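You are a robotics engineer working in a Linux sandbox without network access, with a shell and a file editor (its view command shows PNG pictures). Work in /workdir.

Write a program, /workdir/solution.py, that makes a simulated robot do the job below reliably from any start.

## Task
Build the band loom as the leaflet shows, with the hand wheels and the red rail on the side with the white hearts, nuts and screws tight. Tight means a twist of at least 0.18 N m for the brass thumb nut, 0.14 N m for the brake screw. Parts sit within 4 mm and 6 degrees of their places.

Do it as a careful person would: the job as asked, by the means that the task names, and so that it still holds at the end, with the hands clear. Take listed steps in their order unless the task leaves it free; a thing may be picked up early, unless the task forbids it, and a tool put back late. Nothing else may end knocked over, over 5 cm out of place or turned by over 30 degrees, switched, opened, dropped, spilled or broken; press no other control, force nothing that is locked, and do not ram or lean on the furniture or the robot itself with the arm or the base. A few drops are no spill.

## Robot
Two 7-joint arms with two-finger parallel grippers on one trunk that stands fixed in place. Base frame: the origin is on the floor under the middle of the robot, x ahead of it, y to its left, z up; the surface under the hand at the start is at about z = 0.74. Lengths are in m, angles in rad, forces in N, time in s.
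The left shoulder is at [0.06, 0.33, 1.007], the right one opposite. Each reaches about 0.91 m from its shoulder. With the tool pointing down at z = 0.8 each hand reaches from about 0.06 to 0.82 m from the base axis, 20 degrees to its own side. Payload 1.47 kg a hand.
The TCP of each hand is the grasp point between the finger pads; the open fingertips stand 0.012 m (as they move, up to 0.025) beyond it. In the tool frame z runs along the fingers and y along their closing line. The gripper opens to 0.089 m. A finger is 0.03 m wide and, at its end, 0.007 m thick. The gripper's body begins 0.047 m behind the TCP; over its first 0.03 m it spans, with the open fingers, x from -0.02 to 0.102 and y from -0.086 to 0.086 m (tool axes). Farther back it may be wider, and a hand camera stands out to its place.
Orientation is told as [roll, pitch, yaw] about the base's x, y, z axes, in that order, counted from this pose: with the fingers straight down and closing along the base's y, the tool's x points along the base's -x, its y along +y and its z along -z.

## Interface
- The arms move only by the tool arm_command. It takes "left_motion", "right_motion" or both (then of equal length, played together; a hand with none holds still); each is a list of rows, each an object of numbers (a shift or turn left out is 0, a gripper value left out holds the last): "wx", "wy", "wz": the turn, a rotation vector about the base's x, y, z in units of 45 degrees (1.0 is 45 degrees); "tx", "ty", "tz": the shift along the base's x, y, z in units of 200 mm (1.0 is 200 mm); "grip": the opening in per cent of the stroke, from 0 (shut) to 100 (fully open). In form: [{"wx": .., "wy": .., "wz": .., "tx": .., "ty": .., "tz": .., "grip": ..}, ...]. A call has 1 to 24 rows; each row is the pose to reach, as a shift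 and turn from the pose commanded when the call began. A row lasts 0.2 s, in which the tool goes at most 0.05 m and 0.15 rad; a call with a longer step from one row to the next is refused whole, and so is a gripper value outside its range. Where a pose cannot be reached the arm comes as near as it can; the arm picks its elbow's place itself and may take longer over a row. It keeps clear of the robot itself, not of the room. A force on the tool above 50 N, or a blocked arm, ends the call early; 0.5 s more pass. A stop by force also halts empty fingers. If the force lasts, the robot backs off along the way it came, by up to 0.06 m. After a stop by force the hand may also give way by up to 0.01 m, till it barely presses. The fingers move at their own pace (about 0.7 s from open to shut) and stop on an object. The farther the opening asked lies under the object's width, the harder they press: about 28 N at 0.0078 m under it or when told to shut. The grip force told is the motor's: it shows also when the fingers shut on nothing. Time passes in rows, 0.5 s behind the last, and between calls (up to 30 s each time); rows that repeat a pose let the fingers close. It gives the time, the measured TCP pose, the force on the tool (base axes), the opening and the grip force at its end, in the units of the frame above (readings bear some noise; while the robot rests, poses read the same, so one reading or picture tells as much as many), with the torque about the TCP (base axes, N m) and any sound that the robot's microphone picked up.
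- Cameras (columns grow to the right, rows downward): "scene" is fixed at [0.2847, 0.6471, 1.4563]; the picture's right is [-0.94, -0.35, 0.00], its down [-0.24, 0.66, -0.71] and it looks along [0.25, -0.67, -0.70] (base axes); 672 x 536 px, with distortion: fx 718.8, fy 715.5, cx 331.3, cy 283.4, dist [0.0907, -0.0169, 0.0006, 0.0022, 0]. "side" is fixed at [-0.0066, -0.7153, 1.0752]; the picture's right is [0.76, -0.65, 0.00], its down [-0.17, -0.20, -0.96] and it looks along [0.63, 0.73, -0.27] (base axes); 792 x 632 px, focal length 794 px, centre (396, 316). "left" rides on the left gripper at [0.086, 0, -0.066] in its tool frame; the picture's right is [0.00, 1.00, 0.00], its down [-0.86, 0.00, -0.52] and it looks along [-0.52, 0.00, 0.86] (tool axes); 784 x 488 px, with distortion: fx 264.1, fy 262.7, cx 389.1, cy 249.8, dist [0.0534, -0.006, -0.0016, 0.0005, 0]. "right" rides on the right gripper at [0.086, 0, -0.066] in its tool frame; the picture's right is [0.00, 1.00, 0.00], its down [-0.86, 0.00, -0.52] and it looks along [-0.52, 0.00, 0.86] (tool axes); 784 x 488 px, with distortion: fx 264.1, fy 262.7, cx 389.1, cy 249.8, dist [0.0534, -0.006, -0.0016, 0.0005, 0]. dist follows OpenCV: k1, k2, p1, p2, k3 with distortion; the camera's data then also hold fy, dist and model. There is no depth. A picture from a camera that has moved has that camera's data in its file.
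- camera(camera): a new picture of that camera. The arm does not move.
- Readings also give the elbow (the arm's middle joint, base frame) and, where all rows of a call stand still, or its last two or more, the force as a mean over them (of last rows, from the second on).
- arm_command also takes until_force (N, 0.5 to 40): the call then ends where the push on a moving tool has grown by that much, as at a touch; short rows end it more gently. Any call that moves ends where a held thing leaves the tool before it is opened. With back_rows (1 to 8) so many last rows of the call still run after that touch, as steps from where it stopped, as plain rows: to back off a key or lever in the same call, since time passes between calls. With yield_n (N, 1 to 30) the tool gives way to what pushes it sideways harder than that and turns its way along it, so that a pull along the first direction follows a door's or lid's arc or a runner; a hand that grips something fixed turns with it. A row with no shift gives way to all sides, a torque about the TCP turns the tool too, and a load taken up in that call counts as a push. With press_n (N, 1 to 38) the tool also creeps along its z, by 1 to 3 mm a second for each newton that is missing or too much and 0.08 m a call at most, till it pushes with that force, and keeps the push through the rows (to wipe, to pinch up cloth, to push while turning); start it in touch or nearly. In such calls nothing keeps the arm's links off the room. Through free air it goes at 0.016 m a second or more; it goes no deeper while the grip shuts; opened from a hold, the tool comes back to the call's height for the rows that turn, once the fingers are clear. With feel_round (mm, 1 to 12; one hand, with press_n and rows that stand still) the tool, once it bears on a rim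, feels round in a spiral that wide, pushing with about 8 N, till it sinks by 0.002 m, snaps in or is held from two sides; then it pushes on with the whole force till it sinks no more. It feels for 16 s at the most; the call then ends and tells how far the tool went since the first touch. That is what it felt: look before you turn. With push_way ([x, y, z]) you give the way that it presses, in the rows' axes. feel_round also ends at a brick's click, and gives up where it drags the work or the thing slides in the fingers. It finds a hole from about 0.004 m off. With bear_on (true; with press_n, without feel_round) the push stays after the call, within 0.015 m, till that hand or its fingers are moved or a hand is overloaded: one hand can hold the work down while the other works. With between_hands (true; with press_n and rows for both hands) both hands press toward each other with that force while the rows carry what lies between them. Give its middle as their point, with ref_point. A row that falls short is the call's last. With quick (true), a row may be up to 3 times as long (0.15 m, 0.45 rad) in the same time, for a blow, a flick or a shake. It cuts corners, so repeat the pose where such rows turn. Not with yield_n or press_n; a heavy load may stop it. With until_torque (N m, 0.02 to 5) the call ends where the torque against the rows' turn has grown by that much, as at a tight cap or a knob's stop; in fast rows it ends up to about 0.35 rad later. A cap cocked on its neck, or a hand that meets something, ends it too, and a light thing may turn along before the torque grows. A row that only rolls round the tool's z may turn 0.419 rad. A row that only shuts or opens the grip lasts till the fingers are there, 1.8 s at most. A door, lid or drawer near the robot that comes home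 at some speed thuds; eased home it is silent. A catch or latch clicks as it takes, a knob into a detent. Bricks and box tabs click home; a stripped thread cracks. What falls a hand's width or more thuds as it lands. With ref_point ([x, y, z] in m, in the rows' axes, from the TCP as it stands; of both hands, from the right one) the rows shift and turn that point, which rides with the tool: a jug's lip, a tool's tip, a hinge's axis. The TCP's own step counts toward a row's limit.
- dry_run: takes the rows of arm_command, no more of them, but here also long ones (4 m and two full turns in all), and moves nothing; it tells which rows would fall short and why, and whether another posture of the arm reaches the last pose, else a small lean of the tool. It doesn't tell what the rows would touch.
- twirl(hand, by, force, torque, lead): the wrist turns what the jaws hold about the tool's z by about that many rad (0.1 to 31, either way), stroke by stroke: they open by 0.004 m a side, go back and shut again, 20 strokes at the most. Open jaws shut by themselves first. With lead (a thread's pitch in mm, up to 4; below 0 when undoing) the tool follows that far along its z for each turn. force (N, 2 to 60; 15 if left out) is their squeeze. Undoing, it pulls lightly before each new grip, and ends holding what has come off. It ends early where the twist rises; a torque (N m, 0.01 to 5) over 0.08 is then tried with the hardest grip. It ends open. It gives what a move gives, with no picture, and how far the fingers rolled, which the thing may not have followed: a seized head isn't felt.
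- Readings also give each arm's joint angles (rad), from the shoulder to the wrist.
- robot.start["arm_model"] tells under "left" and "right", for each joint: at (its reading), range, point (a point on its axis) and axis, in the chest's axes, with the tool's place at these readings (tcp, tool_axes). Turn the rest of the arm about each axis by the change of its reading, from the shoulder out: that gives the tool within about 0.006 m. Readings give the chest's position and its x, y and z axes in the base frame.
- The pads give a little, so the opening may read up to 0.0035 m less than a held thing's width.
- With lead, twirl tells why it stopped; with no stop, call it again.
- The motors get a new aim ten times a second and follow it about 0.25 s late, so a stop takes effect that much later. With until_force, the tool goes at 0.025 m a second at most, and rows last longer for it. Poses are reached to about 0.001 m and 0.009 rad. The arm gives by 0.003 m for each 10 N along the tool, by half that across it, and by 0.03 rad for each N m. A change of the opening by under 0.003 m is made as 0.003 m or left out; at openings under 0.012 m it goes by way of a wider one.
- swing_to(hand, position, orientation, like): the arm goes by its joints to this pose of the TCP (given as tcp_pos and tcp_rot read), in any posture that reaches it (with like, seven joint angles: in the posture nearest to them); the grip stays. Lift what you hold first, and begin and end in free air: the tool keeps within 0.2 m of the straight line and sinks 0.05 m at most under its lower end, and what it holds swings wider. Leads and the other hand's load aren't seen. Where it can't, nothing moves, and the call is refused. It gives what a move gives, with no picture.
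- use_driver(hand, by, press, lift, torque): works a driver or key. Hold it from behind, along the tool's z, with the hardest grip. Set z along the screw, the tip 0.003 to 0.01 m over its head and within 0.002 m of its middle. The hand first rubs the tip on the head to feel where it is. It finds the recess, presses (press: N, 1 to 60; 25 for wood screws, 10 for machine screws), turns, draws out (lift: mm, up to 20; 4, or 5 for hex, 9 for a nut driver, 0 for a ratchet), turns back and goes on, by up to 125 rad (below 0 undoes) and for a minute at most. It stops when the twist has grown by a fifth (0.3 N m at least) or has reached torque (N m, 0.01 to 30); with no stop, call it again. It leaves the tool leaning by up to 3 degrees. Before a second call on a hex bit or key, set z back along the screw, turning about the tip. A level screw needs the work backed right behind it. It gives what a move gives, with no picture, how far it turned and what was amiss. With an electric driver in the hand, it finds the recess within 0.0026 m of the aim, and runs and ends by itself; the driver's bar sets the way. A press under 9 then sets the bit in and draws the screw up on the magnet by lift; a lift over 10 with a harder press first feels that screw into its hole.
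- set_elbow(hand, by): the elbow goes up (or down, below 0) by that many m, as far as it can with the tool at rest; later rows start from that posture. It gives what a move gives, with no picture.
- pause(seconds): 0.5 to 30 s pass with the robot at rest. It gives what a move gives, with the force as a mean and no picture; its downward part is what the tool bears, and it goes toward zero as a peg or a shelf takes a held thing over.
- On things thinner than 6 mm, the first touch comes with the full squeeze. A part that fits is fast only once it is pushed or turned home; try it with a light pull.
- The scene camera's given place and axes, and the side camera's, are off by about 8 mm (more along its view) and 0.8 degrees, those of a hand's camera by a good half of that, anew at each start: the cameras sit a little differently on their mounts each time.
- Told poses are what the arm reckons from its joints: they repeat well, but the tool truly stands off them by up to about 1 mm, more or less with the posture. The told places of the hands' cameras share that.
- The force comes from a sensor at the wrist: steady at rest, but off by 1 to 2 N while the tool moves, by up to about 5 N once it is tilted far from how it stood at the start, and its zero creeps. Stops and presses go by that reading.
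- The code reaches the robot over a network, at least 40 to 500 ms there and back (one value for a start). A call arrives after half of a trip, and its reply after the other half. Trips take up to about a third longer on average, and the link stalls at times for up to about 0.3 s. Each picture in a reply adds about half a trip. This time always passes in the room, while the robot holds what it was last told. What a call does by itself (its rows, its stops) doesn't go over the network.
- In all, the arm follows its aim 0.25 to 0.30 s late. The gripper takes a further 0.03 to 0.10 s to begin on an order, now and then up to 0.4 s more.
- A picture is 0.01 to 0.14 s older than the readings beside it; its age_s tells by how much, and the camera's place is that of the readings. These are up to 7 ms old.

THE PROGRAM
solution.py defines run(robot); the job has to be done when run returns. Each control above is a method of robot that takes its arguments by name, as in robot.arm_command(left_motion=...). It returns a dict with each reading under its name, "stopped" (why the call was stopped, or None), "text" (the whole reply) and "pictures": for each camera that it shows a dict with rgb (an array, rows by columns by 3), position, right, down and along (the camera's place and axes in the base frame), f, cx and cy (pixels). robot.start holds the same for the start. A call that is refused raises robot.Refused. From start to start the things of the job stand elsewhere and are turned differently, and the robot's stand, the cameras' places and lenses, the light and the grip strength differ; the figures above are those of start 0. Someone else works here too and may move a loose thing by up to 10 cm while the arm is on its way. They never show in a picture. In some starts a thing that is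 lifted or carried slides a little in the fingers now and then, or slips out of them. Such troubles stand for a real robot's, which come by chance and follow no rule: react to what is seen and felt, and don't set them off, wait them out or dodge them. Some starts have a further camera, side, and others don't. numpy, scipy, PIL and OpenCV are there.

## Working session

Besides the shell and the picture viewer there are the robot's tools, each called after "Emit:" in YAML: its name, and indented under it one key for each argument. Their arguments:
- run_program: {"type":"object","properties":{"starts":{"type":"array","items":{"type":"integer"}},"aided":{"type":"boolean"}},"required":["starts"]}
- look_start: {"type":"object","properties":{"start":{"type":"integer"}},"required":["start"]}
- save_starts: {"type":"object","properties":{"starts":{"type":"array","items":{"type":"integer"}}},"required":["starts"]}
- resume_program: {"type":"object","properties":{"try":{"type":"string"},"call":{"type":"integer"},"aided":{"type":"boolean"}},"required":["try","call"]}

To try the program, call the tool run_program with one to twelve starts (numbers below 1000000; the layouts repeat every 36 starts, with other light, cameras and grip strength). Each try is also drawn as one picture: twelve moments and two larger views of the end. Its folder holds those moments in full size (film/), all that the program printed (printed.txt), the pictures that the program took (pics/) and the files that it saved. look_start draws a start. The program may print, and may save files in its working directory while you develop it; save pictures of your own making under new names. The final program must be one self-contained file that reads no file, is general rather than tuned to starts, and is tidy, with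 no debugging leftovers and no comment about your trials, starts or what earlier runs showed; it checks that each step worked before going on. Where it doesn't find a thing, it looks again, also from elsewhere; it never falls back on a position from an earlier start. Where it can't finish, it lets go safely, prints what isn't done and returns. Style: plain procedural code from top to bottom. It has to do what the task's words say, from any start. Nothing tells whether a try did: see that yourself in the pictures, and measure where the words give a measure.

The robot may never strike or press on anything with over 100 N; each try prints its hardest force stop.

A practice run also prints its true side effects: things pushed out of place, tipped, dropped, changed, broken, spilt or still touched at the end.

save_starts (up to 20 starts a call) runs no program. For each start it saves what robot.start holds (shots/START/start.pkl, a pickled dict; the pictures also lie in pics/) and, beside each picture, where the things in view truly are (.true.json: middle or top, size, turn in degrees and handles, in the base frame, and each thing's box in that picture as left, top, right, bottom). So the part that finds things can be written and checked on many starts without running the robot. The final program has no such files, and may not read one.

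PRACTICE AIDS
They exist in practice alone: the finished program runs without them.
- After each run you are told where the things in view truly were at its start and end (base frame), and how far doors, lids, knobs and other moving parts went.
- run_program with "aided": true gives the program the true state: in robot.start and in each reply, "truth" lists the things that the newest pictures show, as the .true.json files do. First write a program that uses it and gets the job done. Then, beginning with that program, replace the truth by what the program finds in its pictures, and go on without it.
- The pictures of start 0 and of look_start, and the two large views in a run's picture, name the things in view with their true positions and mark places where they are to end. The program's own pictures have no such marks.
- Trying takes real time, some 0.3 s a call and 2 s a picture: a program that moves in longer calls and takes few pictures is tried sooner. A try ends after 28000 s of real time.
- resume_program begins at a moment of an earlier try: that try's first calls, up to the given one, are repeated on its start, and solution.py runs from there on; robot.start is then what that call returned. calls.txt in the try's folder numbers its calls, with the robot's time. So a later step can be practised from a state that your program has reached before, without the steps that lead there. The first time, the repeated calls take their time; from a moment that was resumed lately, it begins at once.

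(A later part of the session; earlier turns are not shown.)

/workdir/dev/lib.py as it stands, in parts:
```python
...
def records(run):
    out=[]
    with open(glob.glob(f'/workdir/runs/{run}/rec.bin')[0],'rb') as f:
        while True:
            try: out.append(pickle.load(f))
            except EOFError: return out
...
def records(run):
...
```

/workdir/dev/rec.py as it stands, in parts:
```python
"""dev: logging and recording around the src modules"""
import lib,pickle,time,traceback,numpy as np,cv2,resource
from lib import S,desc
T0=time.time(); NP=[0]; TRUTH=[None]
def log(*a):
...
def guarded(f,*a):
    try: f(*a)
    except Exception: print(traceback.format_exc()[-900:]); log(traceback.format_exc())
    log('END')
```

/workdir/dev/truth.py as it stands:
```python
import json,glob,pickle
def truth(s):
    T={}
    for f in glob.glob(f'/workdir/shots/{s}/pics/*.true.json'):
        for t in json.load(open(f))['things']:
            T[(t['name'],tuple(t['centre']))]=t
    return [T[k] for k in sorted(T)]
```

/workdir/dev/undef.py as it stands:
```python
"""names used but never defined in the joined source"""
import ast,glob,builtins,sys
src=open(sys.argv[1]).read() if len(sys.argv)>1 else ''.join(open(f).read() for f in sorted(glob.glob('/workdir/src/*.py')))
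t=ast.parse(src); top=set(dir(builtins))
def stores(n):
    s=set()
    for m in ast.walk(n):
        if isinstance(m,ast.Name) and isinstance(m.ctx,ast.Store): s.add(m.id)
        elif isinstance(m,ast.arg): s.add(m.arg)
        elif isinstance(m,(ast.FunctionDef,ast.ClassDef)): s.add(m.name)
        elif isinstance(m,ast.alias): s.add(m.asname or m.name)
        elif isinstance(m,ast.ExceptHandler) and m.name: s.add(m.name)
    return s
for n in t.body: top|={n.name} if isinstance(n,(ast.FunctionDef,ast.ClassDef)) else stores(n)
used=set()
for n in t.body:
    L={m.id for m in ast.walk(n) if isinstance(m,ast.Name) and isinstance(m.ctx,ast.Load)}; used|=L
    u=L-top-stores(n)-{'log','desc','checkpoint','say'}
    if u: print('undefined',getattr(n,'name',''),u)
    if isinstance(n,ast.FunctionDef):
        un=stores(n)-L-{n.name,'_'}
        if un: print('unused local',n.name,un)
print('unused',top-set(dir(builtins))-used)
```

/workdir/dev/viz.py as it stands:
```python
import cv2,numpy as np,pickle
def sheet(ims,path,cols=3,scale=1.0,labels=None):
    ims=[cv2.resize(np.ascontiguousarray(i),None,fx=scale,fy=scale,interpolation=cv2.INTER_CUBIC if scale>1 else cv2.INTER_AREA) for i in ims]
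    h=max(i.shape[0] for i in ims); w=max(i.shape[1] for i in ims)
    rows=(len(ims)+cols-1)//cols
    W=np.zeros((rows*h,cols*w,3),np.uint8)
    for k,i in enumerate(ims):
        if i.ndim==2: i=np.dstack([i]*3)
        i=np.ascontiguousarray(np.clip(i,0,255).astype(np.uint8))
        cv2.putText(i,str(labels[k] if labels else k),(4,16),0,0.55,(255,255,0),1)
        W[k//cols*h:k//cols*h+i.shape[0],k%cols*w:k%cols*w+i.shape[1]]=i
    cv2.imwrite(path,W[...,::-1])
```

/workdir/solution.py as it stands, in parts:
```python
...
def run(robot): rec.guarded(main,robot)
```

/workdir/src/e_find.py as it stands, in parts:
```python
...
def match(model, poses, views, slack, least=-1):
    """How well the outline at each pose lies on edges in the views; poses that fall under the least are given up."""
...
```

```bash
cd /workdir/dev; python3 - <<'E'
from lib import *
R=records('016_start72')
for r in R[-22:]:
    print(r['call'],[(t['name'][:9],t['centre'],t.get('yaw')) for t in r['truth'] or [] if 'nut' in t['name'] or 'screw' in t['name']])
E
grep -v "^\[.*\]      \[" ../runs/017_start72/log.txt | cut -c7-150 | sed -n 5,48p
```

```text
369 [('brass thu', [0.442, -0.018, 0.851], -23.0), ('brass thu', [0.578, -0.019, 0.851], 87.0), ('brake scr', [0.391, -0.33, 0.761], -15.0)]
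375 [('brass thu', [0.442, -0.018, 0.851], -23.0), ('brass thu', [0.578, -0.019, 0.851], 87.0), ('brake scr', [0.461, 0.205, 0.769], -107.0)]
380 [('brass thu', [0.442, -0.018, 0.851], -23.0), ('brass thu', [0.578, -0.019, 0.851], 87.0), ('brake scr', [0.46, 0.205, 0.757], -112.0)]
384 [('brass thu', [0.442, -0.018, 0.851], -23.0), ('brass thu', [0.578, -0.019, 0.851], 87.0), ('brake scr', [0.46, 0.205, 0.757], -112.0)]
391 [('brass thu', [0.442, -0.018, 0.851], -23.0), ('brass thu', [0.578, -0.019, 0.851], 87.0), ('brake scr', [0.442, 0.091, 0.865], 102.0)]
410 [('brass thu', [0.441, -0.018, 0.851], -23.0), ('brass thu', [0.577, -0.018, 0.851], 87.0), ('brake scr', [0.441, 0.092, 0.838], 102.0)]
414 [('brass thu', [0.441, -0.018, 0.851], -23.0), ('brass thu', [0.577, -0.018, 0.851], 87.0), ('brake scr', [0.441, 0.092, 0.838], 102.0)]
422 [('brass thu', [0.441, -0.018, 0.851], -22.0), ('brass thu', [0.577, -0.018, 0.851], 87.0), ('brake scr', [0.441, 0.092, 0.832], 111.0)]
426 [('brass thu', [0.441, -0.018, 0.851], -22.0), ('brass thu', [0.577, -0.018, 0.851], 87.0), ('brake scr', [0.441, 0.092, 0.832], 111.0)]
432 [('brass thu', [0.441, -0.018, 0.851], -22.0), ('brass thu', [0.577, -0.018, 0.851], 87.0), ('brake scr', [0.441, 0.092, 0.832], 111.0)]
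437 [('brass thu', [0.441, -0.018, 0.851], -22.0), ('brass thu', [0.577, -0.018, 0.851], 87.0), ('brake scr', [0.441, 0.092, 0.832], 111.0)]
442 [('brass thu', [0.441, -0.018, 0.851], -22.0), ('brass thu', [0.577, -0.018, 0.851], 87.0), ('brake scr', [0.441, 0.092, 0.832], 111.0)]
450 [('brass thu', [0.441, -0.018, 0.851], -22.0), ('brass thu', [0.577, -0.018, 0.851], 87.0), ('brake scr', [0.441, 0.092, 0.832], 111.0)]
456 [('brass thu', [0.441, -0.018, 0.851], -22.0), ('brass thu', [0.577, -0.018, 0.851], 87.0), ('brake scr', [0.441, 0.092, 0.832], 111.0)]
460 [('brass thu', [0.441, -0.018, 0.851], -22.0), ('brass thu', [0.577, -0.018, 0.851], 87.0), ('brake scr', [0.441, 0.092, 0.832], 111.0)]
468 [('brass thu', [0.441, -0.018, 0.851], -22.0), ('brass thu', [0.577, -0.018, 0.851], 87.0), ('brake scr', [0.441, 0.093, 0.832], 110.0)]
472 [('brass thu', [0.441, -0.018, 0.851], -22.0), ('brass thu', [0.577, -0.018, 0.851], 87.0), ('brake scr', [0.441, 0.093, 0.832], 110.0)]
478 [('brass thu', [0.441, -0.018, 0.851], -22.0), ('brass thu', [0.577, -0.018, 0.851], 87.0), ('brake scr', [0.441, 0.093, 0.832], 110.0)]
487 [('brass thu', [0.441, -0.017, 0.851], -22.0), ('brass thu', [0.577, -0.018, 0.851], 87.0), ('brake scr', [0.441, 0.093, 0.832], 110.0)]
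489 [('brass thu', [0.441, -0.017, 0.851], -22.0), ('brass thu', [0.577, -0.018, 0.851], 87.0), ('brake scr', [0.441, 0.093, 0.832], 110.0)]
491 [('brass thu', [0.441, -0.017, 0.851], -22.0), ('brass thu', [0.577, -0.018, 0.851], 87.0), ('brake scr', [0.441, 0.093, 0.832], 110.0)]
494 [('brass thu', [0.441, -0.017, 0.851], -22.0), ('brass thu', [0.577, -0.018, 0.851], 87.0), ('brake scr', [0.441, 0.093, 0.832], 110.0)]
1612] #473 arm_c r n=5 {'until_force': 4} p=[578.2, -17.7, 876.0] r=[0, 1, 180] F=[-1.2, 0.5, 0.4] gap=40.0 q357=[-0.2, 0.1, 0.5] 
1613] #474 arm_c r n=1  p=[578.6, -18.9, 876.3] r=[0, 0, 180] F=[-1.5, -1.2, 0.8] gap=26.3 q357=[-0.2, 0.1, 0.5] 
1614] #475 pause r n=0 {'seconds': 0.5} p=[578.6, -18.8, 876.3] r=[0, 0, 180] F=[-0.9, -1.3, 0.6] gap=26.3 q357=[-0.2, 0.1, 0.5] 
1615] #476 arm_c r n=3  p=[578.6, -18.8, 876.3] r=[0, 0, 179] F=[-0.8, -2.9, 0.6] gap=26.3 q357=[-0.2, 0.1, 0.5] 
1616] #477 arm_c r n=3  p=[578.5, -18.7, 876.3] r=[0, 0, 178] F=[-0.2, -2.5, 0.6] gap=26.3 q357=[-0.2, 0.1, 0.5] 
1618] #478 arm_c r n=3  p=[578.4, -18.7, 876.3] r=[0, 0, 177] F=[-0.3, -0.4, 0.4] gap=26.3 q357=[-0.2, 0.1, 0.5] 
1619] #479 arm_c r n=3  p=[578.3, -18.7, 876.3] r=[0, 0, 175] F=[-1.4, -0.2, 0.2] gap=26.3 q357=[-0.2, 0.1, 0.5] 
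1620] #480 arm_c r n=3  p=[578.3, -18.7, 876.3] r=[0, 0, 175] F=[-0.9, 0.0, 0.4] gap=26.3 q357=[-0.2, 0.1, 0.6] 
1622] #481 arm_c r n=3  p=[578.3, -18.7, 876.3] r=[0, 0, 173] F=[-1.0, 0.0, 0.5] gap=26.3 q357=[-0.2, 0.1, 0.6] 
1623] #482 arm_c r n=3  p=[578.2, -18.7, 876.3] r=[0, 0, 172] F=[-1.6, -0.1, 0.8] gap=26.3 q357=[-0.2, 0.1, 0.6] 
1624] #483 arm_c r n=3  p=[578.2, -18.7, 876.3] r=[0, 0, 171] F=[-1.4, 0.0, 1.0] gap=26.3 q357=[-0.2, 0.1, 0.6] 
1625] #484 arm_c r n=3  p=[578.2, -18.7, 876.3] r=[0, 0, 170] F=[-1.1, -0.1, 0.5] gap=26.3 q357=[-0.2, 0.1, 0.6] 
1627] #485 arm_c r n=3  p=[578.1, -18.7, 876.3] r=[0, 0, 168] F=[-0.8, 0.9, 0.5] gap=26.3 q357=[-0.2, 0.1, 0.7] 
1628] #486 arm_c r n=3  p=[578.1, -18.8, 876.3] r=[0, 0, 167] F=[-0.7, 0.8, 0.4] gap=25.9 q357=[-0.2, 0.1, 0.7] 
1629] #487 arm_c r n=3  p=[578.1, -18.8, 876.3] r=[0, 0, 166] F=[-0.8, 0.6, 0.4] gap=25.9 q357=[-0.2, 0.1, 0.7] 
1631] #488 arm_c r n=3  p=[578.1, -18.8, 876.3] r=[0, 0, 165] F=[-1.0, 0.8, 0.7] gap=25.9 q357=[-0.2, 0.1, 0.7] 
1632] #489 arm_c r n=3  p=[578.1, -18.8, 876.3] r=[0, 0, 164] F=[-1.0, 0.1, 0.3] gap=25.9 q357=[-0.2, 0.2, 0.7] 
1633] #490 arm_c r n=1  p=[578.1, -18.8, 876.3] r=[0, 0, 164] F=[-0.9, 0.4, 0.4] gap=40.0 q357=[-0.2, 0.2, 0.7] 
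1634] #491 arm_c r n=4  p=[577.6, -18.6, 931.1] r=[-1, 0, 164] F=[-1.1, 0.1, 0.2] gap=40.0 q357=[-0.3, 0.1, 0.7] 
1636] #492 arm_c r n=5  p=[441.6, -17.3, 930.0] r=[0, 0, 180] F=[-1.2, 0.3, 0.3] gap=40.0 q357=[-0.2, 0.0, 0.7] 
1637] #493 arm_c r n=2  p=[442.8, -17.8, 915.6] r=[0, 0, 180] F=[-1.2, 0.2, 0.3] gap=40.0 q357=[-0.2, 0.0, 0.7] 
1640] #494 arm_c r n=5 {'until_force': 4} p=[441.9, -17.7, 875.6] r=[0, 0, -180] F=[-1.1, 0.1, 0.2] gap=40.0 q357=[-0.2, 0.0, 0.6] 
1641] #495 arm_c r n=1  p=[441.8, -17.9, 875.5] r=[0, 0, -180] F=[-1.1, -0.3, 0.6] gap=26.3 q357=[-0.2, 0.0, 0.6] 
1642] #496 pause r n=0 {'seconds': 0.5} p=[441.8, -17.9, 875.5] r=[0, 0, -180] F=[-0.8, -0.2, 0.3] gap=26.3 q357=[-0.2, 0.0, 0.6] 
1644] #497 arm_c r n=3  p=[441.9, -17.9, 875.5] r=[0, 0, -179] F=[-1.0, 0.5, 0.2] gap=26.3 q357=[-0.2, 0.0, 0.6] 
1645] #498 arm_c r n=3  p=[441.9, -17.9, 875.5] r=[0, 0, -178] F=[-1.1, 0.5, 0.3] gap=26.3 q357=[-0.2, 0.0, 0.6] 
1646] #499 arm_c r n=3  p=[441.9, -17.8, 875.5] r=[0, 0, -176] F=[-0.8, 0.8, 0.3] gap=26.3 q357=[-0.2, 0.0, 0.6] 
1648] #500 arm_c r n=3  p=[442.0, -17.8, 875.4] r=[0, 0, -175] F=[-1.4, 0.2, 0.8] gap=26.3 q357=[-0.2, 0.0, 0.6] 
1649] #501 arm_c r n=3  p=[442.0, -17.8, 875.4] r=[0, 0, -174] F=[-0.2, 0.9, 0.4] gap=25.9 q357=[-0.2, 0.0, 0.6] 
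1650] #502 arm_c r n=3  p=[442.0, -17.8, 875.4] r=[0, 0, -173] F=[-1.1, 0.3, 0.5] gap=25.9 q357=[-0.2, 0.0, 0.5] 
1652] #503 arm_c r n=3  p=[442.0, -17.8, 875.4] r=[0, 0, -172] F=[-1.2, -0.3, 0.8] gap=25.9 q357=[-0.1, 0.0, 0.5] 
1653] #504 arm_c r n=3  p=[442.1, -17.9, 875.4] r=[-1, 0, -171] F=[-0.3, 0.3, 0.3] gap=25.6 q357=[-0.1, 0.0, 0.5] 
1654] #505 arm_c r n=3  p=[442.0, -17.9, 875.4] r=[0, 0, -170] F=[-1.3, -0.3, 1.0] gap=25.6 q357=[-0.1, 0.0, 0.5] 
1655] #506 arm_c r n=3  p=[442.0, -17.9, 875.4] r=[0, 0, -169] F=[-0.5, 0.5, 0.4] gap=25.6 q357=[-0.1, 0.0, 0.5] 
1657] #507 arm_c r n=3  p=[442.0, -17.9, 875.4] r=[0, 0, -167] F=[-0.9, 0.6, 0.1] gap=25.2 q357=[-0.1, 0.0, 0.4] 
1658] #508 arm_c r n=3  p=[442.0, -17.9, 875.4] r=[0, 0, -166] F=[-1.0, 0.4, 0.2] gap=25.2 q357=[-0.1, 0.0, 0.4] 
1659] #509 arm_c r n=3  p=[442.0, -17.9, 875.4] r=[0, 0, -165] F=[-0.8, 0.1, 0.4] gap=25.2 q357=[-0.1, 0.0, 0.4] 
1661] #510 arm_c r n=3  p=[442.0, -17.9, 875.4] r=[0, 0, -164] F=[-0.6, 0.2, 0.3] gap=25.6 q357=[-0.1, 0.0, 0.4] 
1662] #511 arm_c r n=1  p=[442.0, -17.9, 875.3] r=[0, 0, -164] F=[-0.9, 0.1, 0.3] gap=39.6 q357=[-0.1, 0.0, 0.4] 
1663] #512 arm_c r n=4  p=[441.6, -17.8, 931.3] r=[0, 0, -164] F=[-1.2, 0.3, 0.4] gap=39.6 q357=[-0.1, 0.0, 0.4] 
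1666] #513 arm_c r n=13  p=[442.7, 92.5, 919.8] r=[0, 0, -90] F=[-1.3, 0.1, 0.0] gap=39.6 q357=[0.0, -0.0, -0.7] 
1668] #514 arm_c r n=2  p=[442.7, 92.4, 904.5] r=[0, 0, -90] F=[-1.0, 0.4, 0.3] gap=39.6 q357=[0.0, -0.0, -0.7] 
1670] #515 arm_c r n=5 {'until_force': 4} p=[442.3, 92.9, 866.4] r=[0, 0, -90] F=[-0.9, 0.1, 0.1] gap=39.6 q357=[0.0, -0.0, -0.7] 
1672] #516 arm_c r n=1  p=[442.4, 93.4, 866.7] r=[0, 0, -90] F=[-2.0, 1.8, 0.4] gap=25.6 q357=[0.0, -0.0, -0.7] 
```

```bash
cd /workdir; cat > dev/build.py <<'E'
"""build.py final|dev -> /workdir/solution.py"""
import sys,glob,re
src=''.join(open(f).read() for f in sorted(glob.glob('/workdir/src/*.py')))
if sys.argv[1]=='final':
    lines=[l for l in src.split('\n') if not re.match(r'\s*(log|checkpoint)\(',l)]
    src='\n'.join(lines).replace('say(','print(')
    src=re.sub(r'\n+(# -{20})',r'\n\n\n\1',src)
else:
    rec=open('/workdir/dev/rec.py').read().split('\n',1)[1]
    rec=rec.replace('import lib,','import ').replace('from lib import S,desc\n','')
    rec=re.sub(r'^lib\.(\w+)=\1\n','',rec,flags=re.M).replace('lib.','')
    desc=re.search(r'^def desc.*?\n.*?\n',open('/workdir/dev/lib.py').read(),re.M|re.S)[0]
    src+='\n\n'+desc+rec+'\n_run=run\ndef run(robot): guarded(_run,robot)\n'
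open(sys.argv[2] if len(sys.argv)>2 else '/workdir/solution.py','w').write(src)
E
python3 dev/build.py final /tmp/final.py; python3 dev/undef.py /tmp/final.py; wc /tmp/final.py; python3 dev/build.py dev; python3 dev/undef.py solution.py; tail -45 solution.py | cut -c1-140 | head -20; python3 -c "import solution"; du -sh runs; df -h . | tail -1
```

```text
unused {'run'}
 1819 11989 92010 /tmp/final.py
undefined show_truth {'NAMES'}
unused {'show_truth', 'restore'}
    print("Not done: " + ", ".join(left) if left else "The loom is built.")


def desc(T):
    return f"{(T[:3,3]*1000).round(1).tolist()} yaw {np.degrees(np.arctan2(T[1,0],T[0,0])):.1f} tilt {np.degrees(np.arccos(np.clip(T[2,2],-1
import pickle,time,traceback,numpy as np,cv2,resource
T0=time.time(); NP=[0]; TRUTH=[None]
def log(*a):
    with open('log.txt','a') as f: print(f"[{time.time()-T0:4.0f} {S['reading']['time'] if 'reading' in S else 0:4.0f}]",*a,file=f)
say=lambda *a:None
_cmd=command; NC=[0]
def command(control,**k):
    try: r=_cmd(control,**k)
    except Exception as e: log('REFUSED',control,str(e)[:300]); raise
    NC[0]+=1
    if control=='camera':
        h=k['camera']; p=dict(r['pictures'][h]); p['rgb']=cv2.imencode('.png',p['rgb'])[1]; TRUTH[0]=r.get('truth')
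        with open('rec.bin','ab') as f: pickle.dump(dict(picture=p,hand=h,tool=joint_state(h)[0],levers=joint_state(h)[1],gap=finger_gap(h),
        log(f'#{NC[0]} picture {NP[0]}',h); NP[0]+=1
    else:
3.9G	runs
/dev/vda        252G  5.8G   76G   8% /
```

Emit:
run_program:
  starts: [113,117,120,124,127,129,138,125,126,131,114]
  aided: true

```text
start 113: the program ran to its end; ended at 430 s after 177 calls; force stops 0; side effects: none; picture: runs/018_start113/film.png
truly, at the start (base frame, m): notched post middle [0.857, 0.454, 0.774], turned -164.0 degrees; notched post middle [0.72, 0.444, 0.782], turned 81.0 degrees; notched post middle [0.802, 0.331, 0.782], turned 38.0 degrees; notched post middle [0.776, 0.377, 0.782], turned -147.0 degrees; grooved post middle [0.709, 0.526, 0.782], turned -2.0 degrees; wooden washer middle [0.529, 0.392, 0.752], turned 151.0 degrees; grooved post middle [0.703, 0.382, 0.782], turned 127.0 degrees; wooden washer middle [0.631, 0.47, 0.752], turned -40.0 degrees; warp beam middle [0.662, -0.095, 0.77], turned -90.0 degrees; cloth beam middle [0.662, -0.165, 0.77], turned -90.0 degrees; brake rail middle [0.515, 0.185, 0.757], turned 85.0 degrees; plain rail middle [0.809, -0.148, 0.757], turned -81.0 degrees; rigid heddle middle [0.71, -0.255, 0.796], turned -90.0 degrees; brass thumb nut middle [0.452, 0.181, 0.75], turned -21.0 degrees; brass thumb nut middle [0.517, 0.494, 0.755], turned 29.0 degrees; brake screw middle [0.565, -0.223, 0.761], turned -176.0 degrees
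truly, at the end (base frame, m): notched post middle [0.946, 0.444, 0.749], turned -77.0 degrees; notched post middle [0.592, 0.02, 0.79], turned -90.0 degrees; notched post middle [0.728, 0.02, 0.79], turned 90.0 degrees; notched post middle [0.728, 0.24, 0.79], turned 90.0 degrees; grooved post middle [0.709, 0.526, 0.782], turned -2.0 degrees; wooden washer middle [0.529, 0.392, 0.752], turned 151.0 degrees; grooved post middle [0.703, 0.382, 0.782], turned 127.0 degrees; wooden washer middle [0.631, 0.47, 0.752], turned -40.0 degrees; warp beam middle [0.662, -0.095, 0.77], turned -90.0 degrees; cloth beam middle [0.662, -0.165, 0.77], turned -90.0 degrees; brake rail middle [0.515, 0.185, 0.757], turned 85.0 degrees; plain rail middle [0.809, -0.148, 0.757], turned -81.0 degrees; rigid heddle middle [0.71, -0.255, 0.796], turned -90.0 degrees; brass thumb nut middle [0.452, 0.181, 0.75], turned -21.0 degrees; brass thumb nut middle [0.517, 0.494, 0.755], turned 29.0 degrees; brake screw middle [0.565, -0.221, 0.761], turned 107.0 degrees
Giving up: no way to grip the notched post was found
Not done: notched post, grooved post, grooved post, warp beam, cloth beam, red rail, blue rail, washer, washer, nut, nut, screw, screw, heddle

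start 117: the program ran to its end; ended at 1769 s after 502 calls; force stops 0; side effects: none; picture: runs/018_start117/film.png
truly, at the start (base frame, m): notched post middle [0.719, 0.211, 0.756], turned -7.0 degrees; notched post middle [0.509, 0.342, 0.782], turned 82.0 degrees; notched post middle [0.733, 0.438, 0.749], turned 95.0 degrees; notched post middle [0.633, 0.245, 0.782], turned -163.0 degrees; grooved post middle [0.491, 0.407, 0.782], turned -85.0 degrees; wooden washer middle [0.443, 0.282, 0.752], turned -90.0 degrees; grooved post middle [0.71, 0.306, 0.758], turned 78.0 degrees; wooden washer middle [0.575, 0.392, 0.752], turned 16.0 degrees; warp beam middle [0.512, -0.195, 0.77], turned -90.0 degrees; cloth beam middle [0.512, -0.265, 0.77], turned -90.0 degrees; brake rail middle [0.365, 0.03, 0.757], turned -90.0 degrees; plain rail middle [0.642, 0.03, 0.757], turned -90.0 degrees; rigid heddle middle [0.56, -0.355, 0.796], turned -90.0 degrees; brass thumb nut middle [0.423, 0.386, 0.755], turned 133.0 degrees; brass thumb nut middle [0.325, 0.11, 0.755], turned -7.0 degrees; brake screw middle [0.469, -0.338, 0.761], turned 34.0 degrees
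truly, at the end (base frame, m): notched post middle [0.443, 0.142, 0.79], turned -91.0 degrees; notched post middle [0.578, -0.08, 0.79], turned 89.0 degrees; notched post middle [0.579, 0.14, 0.79], turned 90.0 degrees; notched post middle [0.441, -0.079, 0.79], turned 89.0 degrees; grooved post middle [0.569, 0.03, 0.79], turned -91.0 degrees; wooden washer middle [0.443, 0.031, 0.84], turned 180.0 degrees; grooved post middle [0.451, 0.032, 0.79], turned 89.0 degrees; wooden washer middle [0.578, 0.03, 0.84], turned -76.0 degrees; warp beam middle [0.504, 0.142, 0.81], turned -91.0 degrees; cloth beam middle [0.502, -0.079, 0.81], turned -90.0 degrees; brake rail middle [0.442, 0.032, 0.827], turned -91.0 degrees; plain rail middle [0.578, 0.031, 0.827], turned -90.0 degrees; rigid heddle middle [0.511, 0.031, 0.817], turned -91.0 degrees; brass thumb nut middle [0.442, 0.031, 0.851], turned 58.0 degrees; brass thumb nut middle [0.578, 0.03, 0.851], turned -55.0 degrees; brake screw middle [0.441, -0.078, 0.832], turned 66.0 degrees
The loom is built.

start 120: the program ran to its end; ended at 1947 s after 629 calls; force stops 0; side effects: none; picture: runs/018_start120/film.png
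truly, at the start (base frame, m): notched post middle [0.717, 0.395, 0.774], turned 126.0 degrees; notched post middle [0.451, 0.324, 0.782], turned 0.0 degrees; notched post middle [0.694, 0.053, 0.774], turned 81.0 degrees; notched post middle [0.635, 0.345, 0.782], turned -7.0 degrees; grooved post middle [0.474, 0.386, 0.782], turned 96.0 degrees; wooden washer middle [0.504, 0.265, 0.752], turned -91.0 degrees; grooved post middle [0.713, 0.281, 0.772], turned 155.0 degrees; wooden washer middle [0.499, 0.318, 0.752], turned 39.0 degrees; warp beam middle [0.513, -0.195, 0.77], turned -90.0 degrees; cloth beam middle [0.512, -0.265, 0.77], turned -90.0 degrees; brake rail middle [0.365, 0.03, 0.757], turned -90.0 degrees; plain rail middle [0.642, 0.03, 0.757], turned -90.0 degrees; rigid heddle middle [0.56, -0.355, 0.796], turned -90.0 degrees; brass thumb nut middle [0.459, 0.469, 0.753], turned -176.0 degrees; brass thumb nut middle [0.328, 0.03, 0.755], turned 93.0 degrees; brake screw middle [0.393, -0.287, 0.764], turned -100.0 degrees
truly, at the end (base frame, m): notched post middle [0.441, 0.14, 0.79], turned 90.0 degrees; notched post middle [0.577, -0.08, 0.79], turned -90.0 degrees; notched post middle [0.577, 0.141, 0.79], turned 90.0 degrees; notched post middle [0.441, -0.079, 0.79], turned -90.0 degrees; grooved post middle [0.568, 0.03, 0.79], turned -90.0 degrees; wooden washer middle [0.577, 0.03, 0.84], turned -114.0 degrees; grooved post middle [0.451, 0.031, 0.79], turned 90.0 degrees; wooden washer middle [0.441, 0.03, 0.84], turned -52.0 degrees; warp beam middle [0.502, 0.14, 0.81], turned -90.0 degrees; cloth beam middle [0.502, -0.08, 0.81], turned -90.0 degrees; brake rail middle [0.442, 0.03, 0.827], turned -90.0 degrees; plain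 rail middle [0.578, 0.03, 0.827], turned -90.0 degrees; rigid heddle middle [0.509, 0.03, 0.817], turned -90.0 degrees; brass thumb nut middle [0.441, 0.03, 0.851], turned 62.0 degrees; brass thumb nut middle [0.577, 0.031, 0.851], turned 55.0 degrees; brake screw middle [0.441, -0.08, 0.832], turned 29.0 degrees
The loom is built.

start 124: the program ran to its end; ended at 1536 s after 441 calls; force stops 0; side effects: none; picture: runs/018_start124/film.png
truly, at the start (base frame, m): notched post middle [0.842, 0.194, 0.774], turned 47.0 degrees; notched post middle [0.639, 0.316, 0.782], turned 103.0 degrees; notched post middle [0.731, 0.12, 0.782], turned 168.0 degrees; notched post middle [0.815, 0.011, 0.774], turned 74.0 degrees; grooved post middle [0.568, 0.291, 0.782], turned -157.0 degrees; wooden washer middle [0.524, 0.229, 0.752], turned 71.0 degrees; grooved post middle [0.815, 0.3, 0.756], turned 105.0 degrees; wooden washer middle [0.642, 0.195, 0.752], turned -59.0 degrees; warp beam middle [0.612, -0.295, 0.77], turned -90.0 degrees; cloth beam middle [0.612, -0.365, 0.77], turned -90.0 degrees; brake rail middle [0.465, -0.07, 0.757], turned -90.0 degrees; plain rail middle [0.748, -0.224, 0.757], turned -97.0 degrees; rigid heddle middle [0.66, -0.455, 0.796], turned -90.0 degrees; brass thumb nut middle [0.471, 0.241, 0.755], turned -95.0 degrees; brass thumb nut middle [0.587, 0.364, 0.749], turned 135.0 degrees; brake screw middle [0.438, -0.341, 0.761], turned -8.0 degrees
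truly, at the end (base frame, m): notched post middle [0.541, 0.039, 0.79], turned 90.0 degrees; notched post middle [0.542, -0.181, 0.79], turned 90.0 degrees; notched post middle [0.678, 0.04, 0.79], turned -90.0 degrees; notched post middle [0.678, -0.18, 0.79], turned 90.0 degrees; grooved post middle [0.668, -0.071, 0.79], turned -90.0 degrees; wooden washer middle [0.677, -0.07, 0.84], turned 147.0 degrees; grooved post middle [0.551, -0.071, 0.79], turned 90.0 degrees; wooden washer middle [0.542, -0.071, 0.84], turned -134.0 degrees; warp beam middle [0.601, 0.04, 0.81], turned -90.0 degrees; cloth beam middle [0.601, -0.18, 0.81], turned -90.0 degrees; brake rail middle [0.542, -0.07, 0.827], turned -90.0 degrees; plain rail middle [0.677, -0.071, 0.827], turned -90.0 degrees; rigid heddle middle [0.609, -0.071, 0.817], turned -90.0 degrees; brass thumb nut middle [0.678, -0.07, 0.851], turned -136.0 degrees; brass thumb nut middle [0.542, -0.071, 0.851], turned -2.0 degrees; brake screw middle [0.541, -0.18, 0.832], turned -81.0 degrees
The loom is built.

start 127: the program ran to its end; ended at 1846 s after 504 calls; force stops 0; side effects: none; picture: runs/018_start127/film.png
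truly, at the start (base frame, m): notched post middle [0.76, 0.49, 0.774], turned 94.0 degrees; notched post middle [0.592, 0.463, 0.782], turned 138.0 degrees; notched post middle [0.788, 0.402, 0.774], turned 172.0 degrees; notched post middle [0.711, 0.362, 0.782], turned -99.0 degrees; grooved post middle [0.503, 0.47, 0.782], turned -45.0 degrees; wooden washer middle [0.549, 0.559, 0.75], turned -25.0 degrees; grooved post middle [0.641, 0.385, 0.782], turned -81.0 degrees; wooden washer middle [0.603, 0.529, 0.752], turned -9.0 degrees; warp beam middle [0.562, -0.095, 0.77], turned -90.0 degrees; cloth beam middle [0.562, -0.165, 0.77], turned -90.0 degrees; brake rail middle [0.415, 0.13, 0.757], turned -90.0 degrees; plain rail middle [0.692, 0.13, 0.757], turned -90.0 degrees; rigid heddle middle [0.61, -0.255, 0.796], turned -90.0 degrees; brass thumb nut middle [0.371, 0.273, 0.755], turned -41.0 degrees; brass thumb nut middle [0.675, 0.566, 0.748], turned 70.0 degrees; brake screw middle [0.441, -0.15, 0.761], turned 117.0 degrees
truly, at the end (base frame, m): notched post middle [0.627, 0.24, 0.79], turned 90.0 degrees; notched post middle [0.492, 0.02, 0.79], turned 90.0 degrees; notched post middle [0.491, 0.24, 0.79], turned 90.0 degrees; notched post middle [0.628, 0.021, 0.79], turned -90.0 degrees; grooved post middle [0.501, 0.13, 0.79], turned 90.0 degrees; wooden washer middle [0.491, 0.13, 0.84], turned 150.0 degrees; grooved post middle [0.619, 0.13, 0.79], turned -90.0 degrees; wooden washer middle [0.628, 0.13, 0.84], turned -114.0 degrees; warp beam middle [0.552, 0.24, 0.81], turned -90.0 degrees; cloth beam middle [0.552, 0.02, 0.81], turned -90.0 degrees; brake rail middle [0.493, 0.13, 0.827], turned -90.0 degrees; plain rail middle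 [0.628, 0.131, 0.827], turned 90.0 degrees; rigid heddle middle [0.561, 0.13, 0.817], turned -90.0 degrees; brass thumb nut middle [0.628, 0.13, 0.851], turned -84.0 degrees; brass thumb nut middle [0.492, 0.13, 0.851], turned -48.0 degrees; brake screw middle [0.492, 0.24, 0.832], turned -94.0 degrees
The loom is built.

start 129: the program ran to its end; ended at 1554 s after 424 calls; force stops 0; side effects: none; picture: runs/018_start129/film.png
truly, at the start (base frame, m): notched post middle [0.543, 0.292, 0.782], turned -109.0 degrees; notched post middle [0.469, 0.299, 0.782], turned -119.0 degrees; notched post middle [0.684, 0.312, 0.774], turned -31.0 degrees; notched post middle [0.591, 0.321, 0.782], turned 141.0 degrees; grooved post middle [0.503, 0.388, 0.782], turned 103.0 degrees; wooden washer middle [0.269, 0.182, 0.752], turned 119.0 degrees; grooved post middle [0.504, 0.234, 0.782], turned -66.0 degrees; wooden washer middle [0.444, 0.405, 0.752], turned -43.0 degrees; warp beam middle [0.462, -0.195, 0.77], turned -90.0 degrees; cloth beam middle [0.462, -0.265, 0.77], turned -90.0 degrees; brake rail middle [0.315, 0.03, 0.757], turned -90.0 degrees; plain rail middle [0.633, 0.043, 0.753], turned 83.0 degrees; rigid heddle middle [0.51, -0.355, 0.796], turned -90.0 degrees; brass thumb nut middle [0.272, 0.239, 0.755], turned 8.0 degrees; brass thumb nut middle [0.298, 0.365, 0.755], turned -89.0 degrees; brake screw middle [0.363, -0.335, 0.767], turned 151.0 degrees
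truly, at the end (base frame, m): notched post middle [0.391, 0.139, 0.79], turned -90.0 degrees; notched post middle [0.528, -0.08, 0.79], turned -90.0 degrees; notched post middle [0.391, -0.081, 0.79], turned -90.0 degrees; notched post middle [0.527, 0.14, 0.79], turned 90.0 degrees; grooved post middle [0.4, 0.029, 0.79], turned 90.0 degrees; wooden washer middle [0.528, 0.03, 0.84], turned 132.0 degrees; grooved post middle [0.518, 0.03, 0.79], turned -90.0 degrees; wooden washer middle [0.391, 0.029, 0.84], turned -147.0 degrees; warp beam middle [0.452, 0.139, 0.81], turned -90.0 degrees; cloth beam middle [0.452, -0.08, 0.81], turned -90.0 degrees; brake rail middle [0.391, 0.029, 0.827], turned -90.0 degrees; plain rail middle [0.526, 0.03, 0.827], turned 90.0 degrees; rigid heddle middle [0.46, 0.029, 0.817], turned -90.0 degrees; brass thumb nut middle [0.527, 0.03, 0.851], turned -39.0 degrees; brass thumb nut middle [0.391, 0.029, 0.851], turned -163.0 degrees; brake screw middle [0.391, 0.139, 0.832], turned 23.0 degrees
The loom is built.

start 138: the program ran to its end; ended at 447 s after 209 calls; force stops 0; side effects: none; picture: runs/018_start138/film.png
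truly, at the start (base frame, m): notched post middle [0.656, 0.403, 0.749], turned -79.0 degrees; notched post middle [0.42, 0.43, 0.782], turned -100.0 degrees; notched post middle [0.592, 0.125, 0.782], turned -57.0 degrees; notched post middle [0.686, 0.312, 0.749], turned -76.0 degrees; grooved post middle [0.498, 0.431, 0.782], turned 144.0 degrees; wooden washer middle [0.455, 0.274, 0.752], turned 96.0 degrees; grooved post middle [0.608, 0.21, 0.782], turned 57.0 degrees; wooden washer middle [0.41, 0.37, 0.752], turned -90.0 degrees; warp beam middle [0.462, -0.145, 0.77], turned -90.0 degrees; cloth beam middle [0.462, -0.215, 0.77], turned -90.0 degrees; brake rail middle [0.315, 0.08, 0.757], turned -90.0 degrees; plain rail middle [0.62, -0.126, 0.754], turned -84.0 degrees; rigid heddle middle [0.51, -0.305, 0.796], turned -90.0 degrees; brass thumb nut middle [0.357, 0.433, 0.755], turned 53.0 degrees; brass thumb nut middle [0.261, 0.251, 0.755], turned 121.0 degrees; brake screw middle [0.346, -0.214, 0.761], turned 62.0 degrees
truly, at the end (base frame, m): notched post middle [0.528, 0.19, 0.79], turned -90.0 degrees; notched post middle [0.528, -0.03, 0.79], turned -90.0 degrees; notched post middle [0.392, -0.03, 0.79], turned -90.0 degrees; notched post middle [0.392, 0.19, 0.79], turned -90.0 degrees; grooved post middle [0.499, 0.431, 0.782], turned 144.0 degrees; wooden washer middle [0.455, 0.274, 0.752], turned 96.0 degrees; grooved post middle [0.608, 0.21, 0.782], turned 57.0 degrees; wooden washer middle [0.41, 0.37, 0.752], turned -90.0 degrees; warp beam middle [0.462, -0.145, 0.77], turned -90.0 degrees; cloth beam middle [0.462, -0.215, 0.77], turned -90.0 degrees; brake rail middle [0.315, 0.08, 0.757], turned -90.0 degrees; plain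 rail middle [0.62, -0.127, 0.754], turned -84.0 degrees; rigid heddle middle [0.51, -0.305, 0.796], turned -90.0 degrees; brass thumb nut middle [0.357, 0.433, 0.755], turned 53.0 degrees; brass thumb nut middle [0.261, 0.251, 0.755], turned 121.0 degrees; brake screw middle [0.347, -0.214, 0.761], turned 62.0 degrees
Giving up: the right hand was stopped on its way: fell short
While clearing the hands: the right hand was stopped on its way: fell short
Not done: grooved post, grooved post, warp beam, cloth beam, red rail, blue rail, washer, washer, nut, nut, screw, screw, heddle

start 125: the program ran to its end; ended at 1614 s after 440 calls; force stops 0; side effects: none; picture: runs/018_start125/film.png
truly, at the start (base frame, m): notched post middle [0.801, 0.374, 0.774], turned 146.0 degrees; notched post middle [0.621, 0.359, 0.782], turned -42.0 degrees; notched post middle [0.813, 0.297, 0.774], turned -90.0 degrees; notched post middle [0.725, 0.337, 0.782], turned 60.0 degrees; grooved post middle [0.631, 0.453, 0.782], turned -82.0 degrees; wooden washer middle [0.449, 0.398, 0.752], turned -85.0 degrees; grooved post middle [0.694, 0.48, 0.782], turned 44.0 degrees; wooden washer middle [0.561, 0.394, 0.752], turned -157.0 degrees; warp beam middle [0.612, -0.145, 0.77], turned -90.0 degrees; cloth beam middle [0.612, -0.215, 0.77], turned -90.0 degrees; brake rail middle [0.465, 0.08, 0.757], turned -90.0 degrees; plain rail middle [0.765, -0.046, 0.753], turned -101.0 degrees; rigid heddle middle [0.66, -0.305, 0.796], turned -90.0 degrees; brass thumb nut middle [0.522, 0.338, 0.755], turned 52.0 degrees; brass thumb nut middle [0.42, 0.166, 0.755], turned -161.0 degrees; brake screw middle [0.533, -0.269, 0.761], turned 101.0 degrees
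truly, at the end (base frame, m): notched post middle [0.542, 0.19, 0.79], turned 90.0 degrees; notched post middle [0.678, 0.191, 0.79], turned -90.0 degrees; notched post middle [0.679, -0.03, 0.79], turned -90.0 degrees; notched post middle [0.543, -0.03, 0.79], turned 90.0 degrees; grooved post middle [0.669, 0.081, 0.79], turned -90.0 degrees; wooden washer middle [0.679, 0.08, 0.84], turned 164.0 degrees; grooved post middle [0.551, 0.08, 0.79], turned 90.0 degrees; wooden washer middle [0.543, 0.079, 0.84], turned 114.0 degrees; warp beam middle [0.601, 0.19, 0.81], turned -89.0 degrees; cloth beam middle [0.602, -0.03, 0.81], turned -90.0 degrees; brake rail middle [0.543, 0.08, 0.827], turned -90.0 degrees; plain rail middle [0.678, 0.08, 0.827], turned -90.0 degrees; rigid heddle middle [0.611, 0.08, 0.817], turned -90.0 degrees; brass thumb nut middle [0.678, 0.081, 0.851], turned 27.0 degrees; brass thumb nut middle [0.542, 0.08, 0.851], turned 176.0 degrees; brake screw middle [0.542, 0.19, 0.832], turned -147.0 degrees
The loom is built.

start 126: the program ran to its end; ended at 1177 s after 524 calls; force stops 0; side effects: none; picture: runs/018_start126/film.png
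truly, at the start (base frame, m): notched post middle [0.608, 0.339, 0.782], turned -123.0 degrees; notched post middle [0.427, 0.411, 0.782], turned -31.0 degrees; notched post middle [0.541, 0.326, 0.782], turned 77.0 degrees; notched post middle [0.675, 0.35, 0.774], turned 116.0 degrees; grooved post middle [0.531, 0.397, 0.782], turned -13.0 degrees; wooden washer middle [0.448, 0.256, 0.752], turned -176.0 degrees; grooved post middle [0.669, 0.412, 0.756], turned 131.0 degrees; wooden washer middle [0.41, 0.32, 0.752], turned -90.0 degrees; warp beam middle [0.462, -0.195, 0.77], turned -90.0 degrees; cloth beam middle [0.462, -0.265, 0.77], turned -90.0 degrees; brake rail middle [0.315, 0.03, 0.757], turned -90.0 degrees; plain rail middle [0.623, -0.002, 0.753], turned 83.0 degrees; rigid heddle middle [0.51, -0.355, 0.796], turned -90.0 degrees; brass thumb nut middle [0.292, 0.239, 0.755], turned 102.0 degrees; brass thumb nut middle [0.563, 0.449, 0.755], turned -52.0 degrees; brake screw middle [0.407, -0.331, 0.761], turned 173.0 degrees
truly, at the end (base frame, m): notched post middle [0.525, 0.14, 0.79], turned -90.0 degrees; notched post middle [0.389, 0.14, 0.79], turned -90.0 degrees; notched post middle [0.525, -0.08, 0.79], turned 90.0 degrees; notched post middle [0.389, -0.08, 0.79], turned 90.0 degrees; grooved post middle [0.516, 0.03, 0.79], turned -90.0 degrees; wooden washer middle [0.448, 0.256, 0.752], turned -176.0 degrees; grooved post middle [0.398, 0.03, 0.79], turned -90.0 degrees; wooden washer middle [0.41, 0.32, 0.752], turned -90.0 degrees; warp beam middle [0.449, 0.14, 0.81], turned -90.0 degrees; cloth beam middle [0.448, -0.08, 0.81], turned -90.0 degrees; brake rail middle [0.389, 0.03, 0.827], turned -90.0 degrees; plain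 rail middle [0.642, 0.022, 0.749], turned 93.0 degrees; rigid heddle middle [0.51, -0.355, 0.796], turned -90.0 degrees; brass thumb nut middle [0.292, 0.239, 0.755], turned 102.0 degrees; brass thumb nut middle [0.563, 0.449, 0.755], turned -52.0 degrees; brake screw middle [0.407, -0.329, 0.761], turned 89.0 degrees
Giving up: no way to grip the blue rail was found
Not done: blue rail, washer, washer, nut, nut, screw, screw, heddle

start 131: the program ran to its end; ended at 592 s after 274 calls; force stops 0; side effects: none; picture: runs/018_start131/film.png
truly, at the start (base frame, m): notched post middle [0.813, 0.304, 0.774], turned 49.0 degrees; notched post middle [0.665, 0.347, 0.782], turned 64.0 degrees; notched post middle [0.697, 0.227, 0.782], turned -57.0 degrees; notched post middle [0.634, 0.23, 0.782], turned -165.0 degrees; grooved post middle [0.598, 0.415, 0.782], turned -77.0 degrees; wooden washer middle [0.527, 0.395, 0.752], turned -61.0 degrees; grooved post middle [0.736, 0.37, 0.782], turned 47.0 degrees; wooden washer middle [0.638, 0.298, 0.752], turned 69.0 degrees; warp beam middle [0.612, -0.195, 0.77], turned -90.0 degrees; cloth beam middle [0.612, -0.265, 0.77], turned -90.0 degrees; brake rail middle [0.465, 0.03, 0.757], turned -90.0 degrees; plain rail middle [0.742, 0.03, 0.757], turned -90.0 degrees; rigid heddle middle [0.66, -0.355, 0.796], turned -90.0 degrees; brass thumb nut middle [0.587, 0.271, 0.755], turned -69.0 degrees; brass thumb nut middle [0.533, 0.257, 0.755], turned 18.0 degrees; brake screw middle [0.729, -0.322, 0.761], turned 13.0 degrees
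truly, at the end (base frame, m): notched post middle [0.542, 0.139, 0.79], turned 90.0 degrees; notched post middle [0.678, -0.08, 0.79], turned 90.0 degrees; notched post middle [0.678, 0.139, 0.79], turned -90.0 degrees; notched post middle [0.542, -0.081, 0.79], turned 90.0 degrees; grooved post middle [0.669, 0.03, 0.79], turned -90.0 degrees; wooden washer middle [0.527, 0.395, 0.752], turned -61.0 degrees; grooved post middle [0.551, 0.03, 0.79], turned 90.0 degrees; wooden washer middle [0.638, 0.298, 0.752], turned 69.0 degrees; warp beam middle [0.602, 0.139, 0.81], turned -90.0 degrees; cloth beam middle [0.602, -0.08, 0.81], turned -90.0 degrees; brake rail middle [0.542, 0.029, 0.827], turned -90.0 degrees; plain rail middle [0.742, 0.03, 0.757], turned -90.0 degrees; rigid heddle middle [0.66, -0.355, 0.796], turned -90.0 degrees; brass thumb nut middle [0.587, 0.271, 0.755], turned -69.0 degrees; brass thumb nut middle [0.533, 0.257, 0.755], turned 18.0 degrees; brake screw middle [0.729, -0.32, 0.761], turned 96.0 degrees
Giving up: no way to grip the blue rail was found
Not done: blue rail, washer, washer, nut, nut, screw, screw, heddle

start 114: the program ran to its end; ended at 1888 s after 633 calls; force stops 0; side effects: none; picture: runs/018_start114/film.png
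truly, at the start (base frame, m): notched post middle [0.587, 0.215, 0.782], turned 123.0 degrees; notched post middle [0.452, 0.449, 0.782], turned -29.0 degrees; notched post middle [0.712, 0.426, 0.774], turned -180.0 degrees; notched post middle [0.565, 0.367, 0.782], turned 136.0 degrees; grooved post middle [0.509, 0.422, 0.782], turned -59.0 degrees; wooden washer middle [0.398, 0.508, 0.752], turned 35.0 degrees; grooved post middle [0.663, 0.468, 0.758], turned 77.0 degrees; wooden washer middle [0.415, 0.395, 0.752], turned -5.0 degrees; warp beam middle [0.462, -0.095, 0.77], turned -90.0 degrees; cloth beam middle [0.462, -0.165, 0.77], turned -90.0 degrees; brake rail middle [0.315, 0.13, 0.757], turned -90.0 degrees; plain rail middle [0.598, 0.03, 0.757], turned 88.0 degrees; rigid heddle middle [0.51, -0.255, 0.796], turned -90.0 degrees; brass thumb nut middle [0.281, 0.337, 0.755], turned 51.0 degrees; brass thumb nut middle [0.252, 0.409, 0.75], turned 15.0 degrees; brake screw middle [0.418, -0.285, 0.761], turned -33.0 degrees
truly, at the end (base frame, m): notched post middle [0.389, 0.021, 0.79], turned 89.0 degrees; notched post middle [0.527, 0.239, 0.79], turned 89.0 degrees; notched post middle [0.391, 0.24, 0.79], turned 90.0 degrees; notched post middle [0.525, 0.019, 0.79], turned 90.0 degrees; grooved post middle [0.517, 0.13, 0.79], turned -90.0 degrees; wooden washer middle [0.526, 0.129, 0.84], turned -87.0 degrees; grooved post middle [0.399, 0.13, 0.79], turned -90.0 degrees; wooden washer middle [0.39, 0.13, 0.84], turned -111.0 degrees; warp beam middle [0.451, 0.24, 0.81], turned -90.0 degrees; cloth beam middle [0.449, 0.02, 0.81], turned -91.0 degrees; brake rail middle [0.39, 0.131, 0.827], turned -91.0 degrees; plain rail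 middle [0.526, 0.129, 0.827], turned 90.0 degrees; rigid heddle middle [0.458, 0.13, 0.817], turned -91.0 degrees; brass thumb nut middle [0.526, 0.129, 0.851], turned 7.0 degrees; brass thumb nut middle [0.39, 0.13, 0.851], turned -136.0 degrees; brake screw middle [0.389, 0.021, 0.832], turned -85.0 degrees
The loom is built.
```

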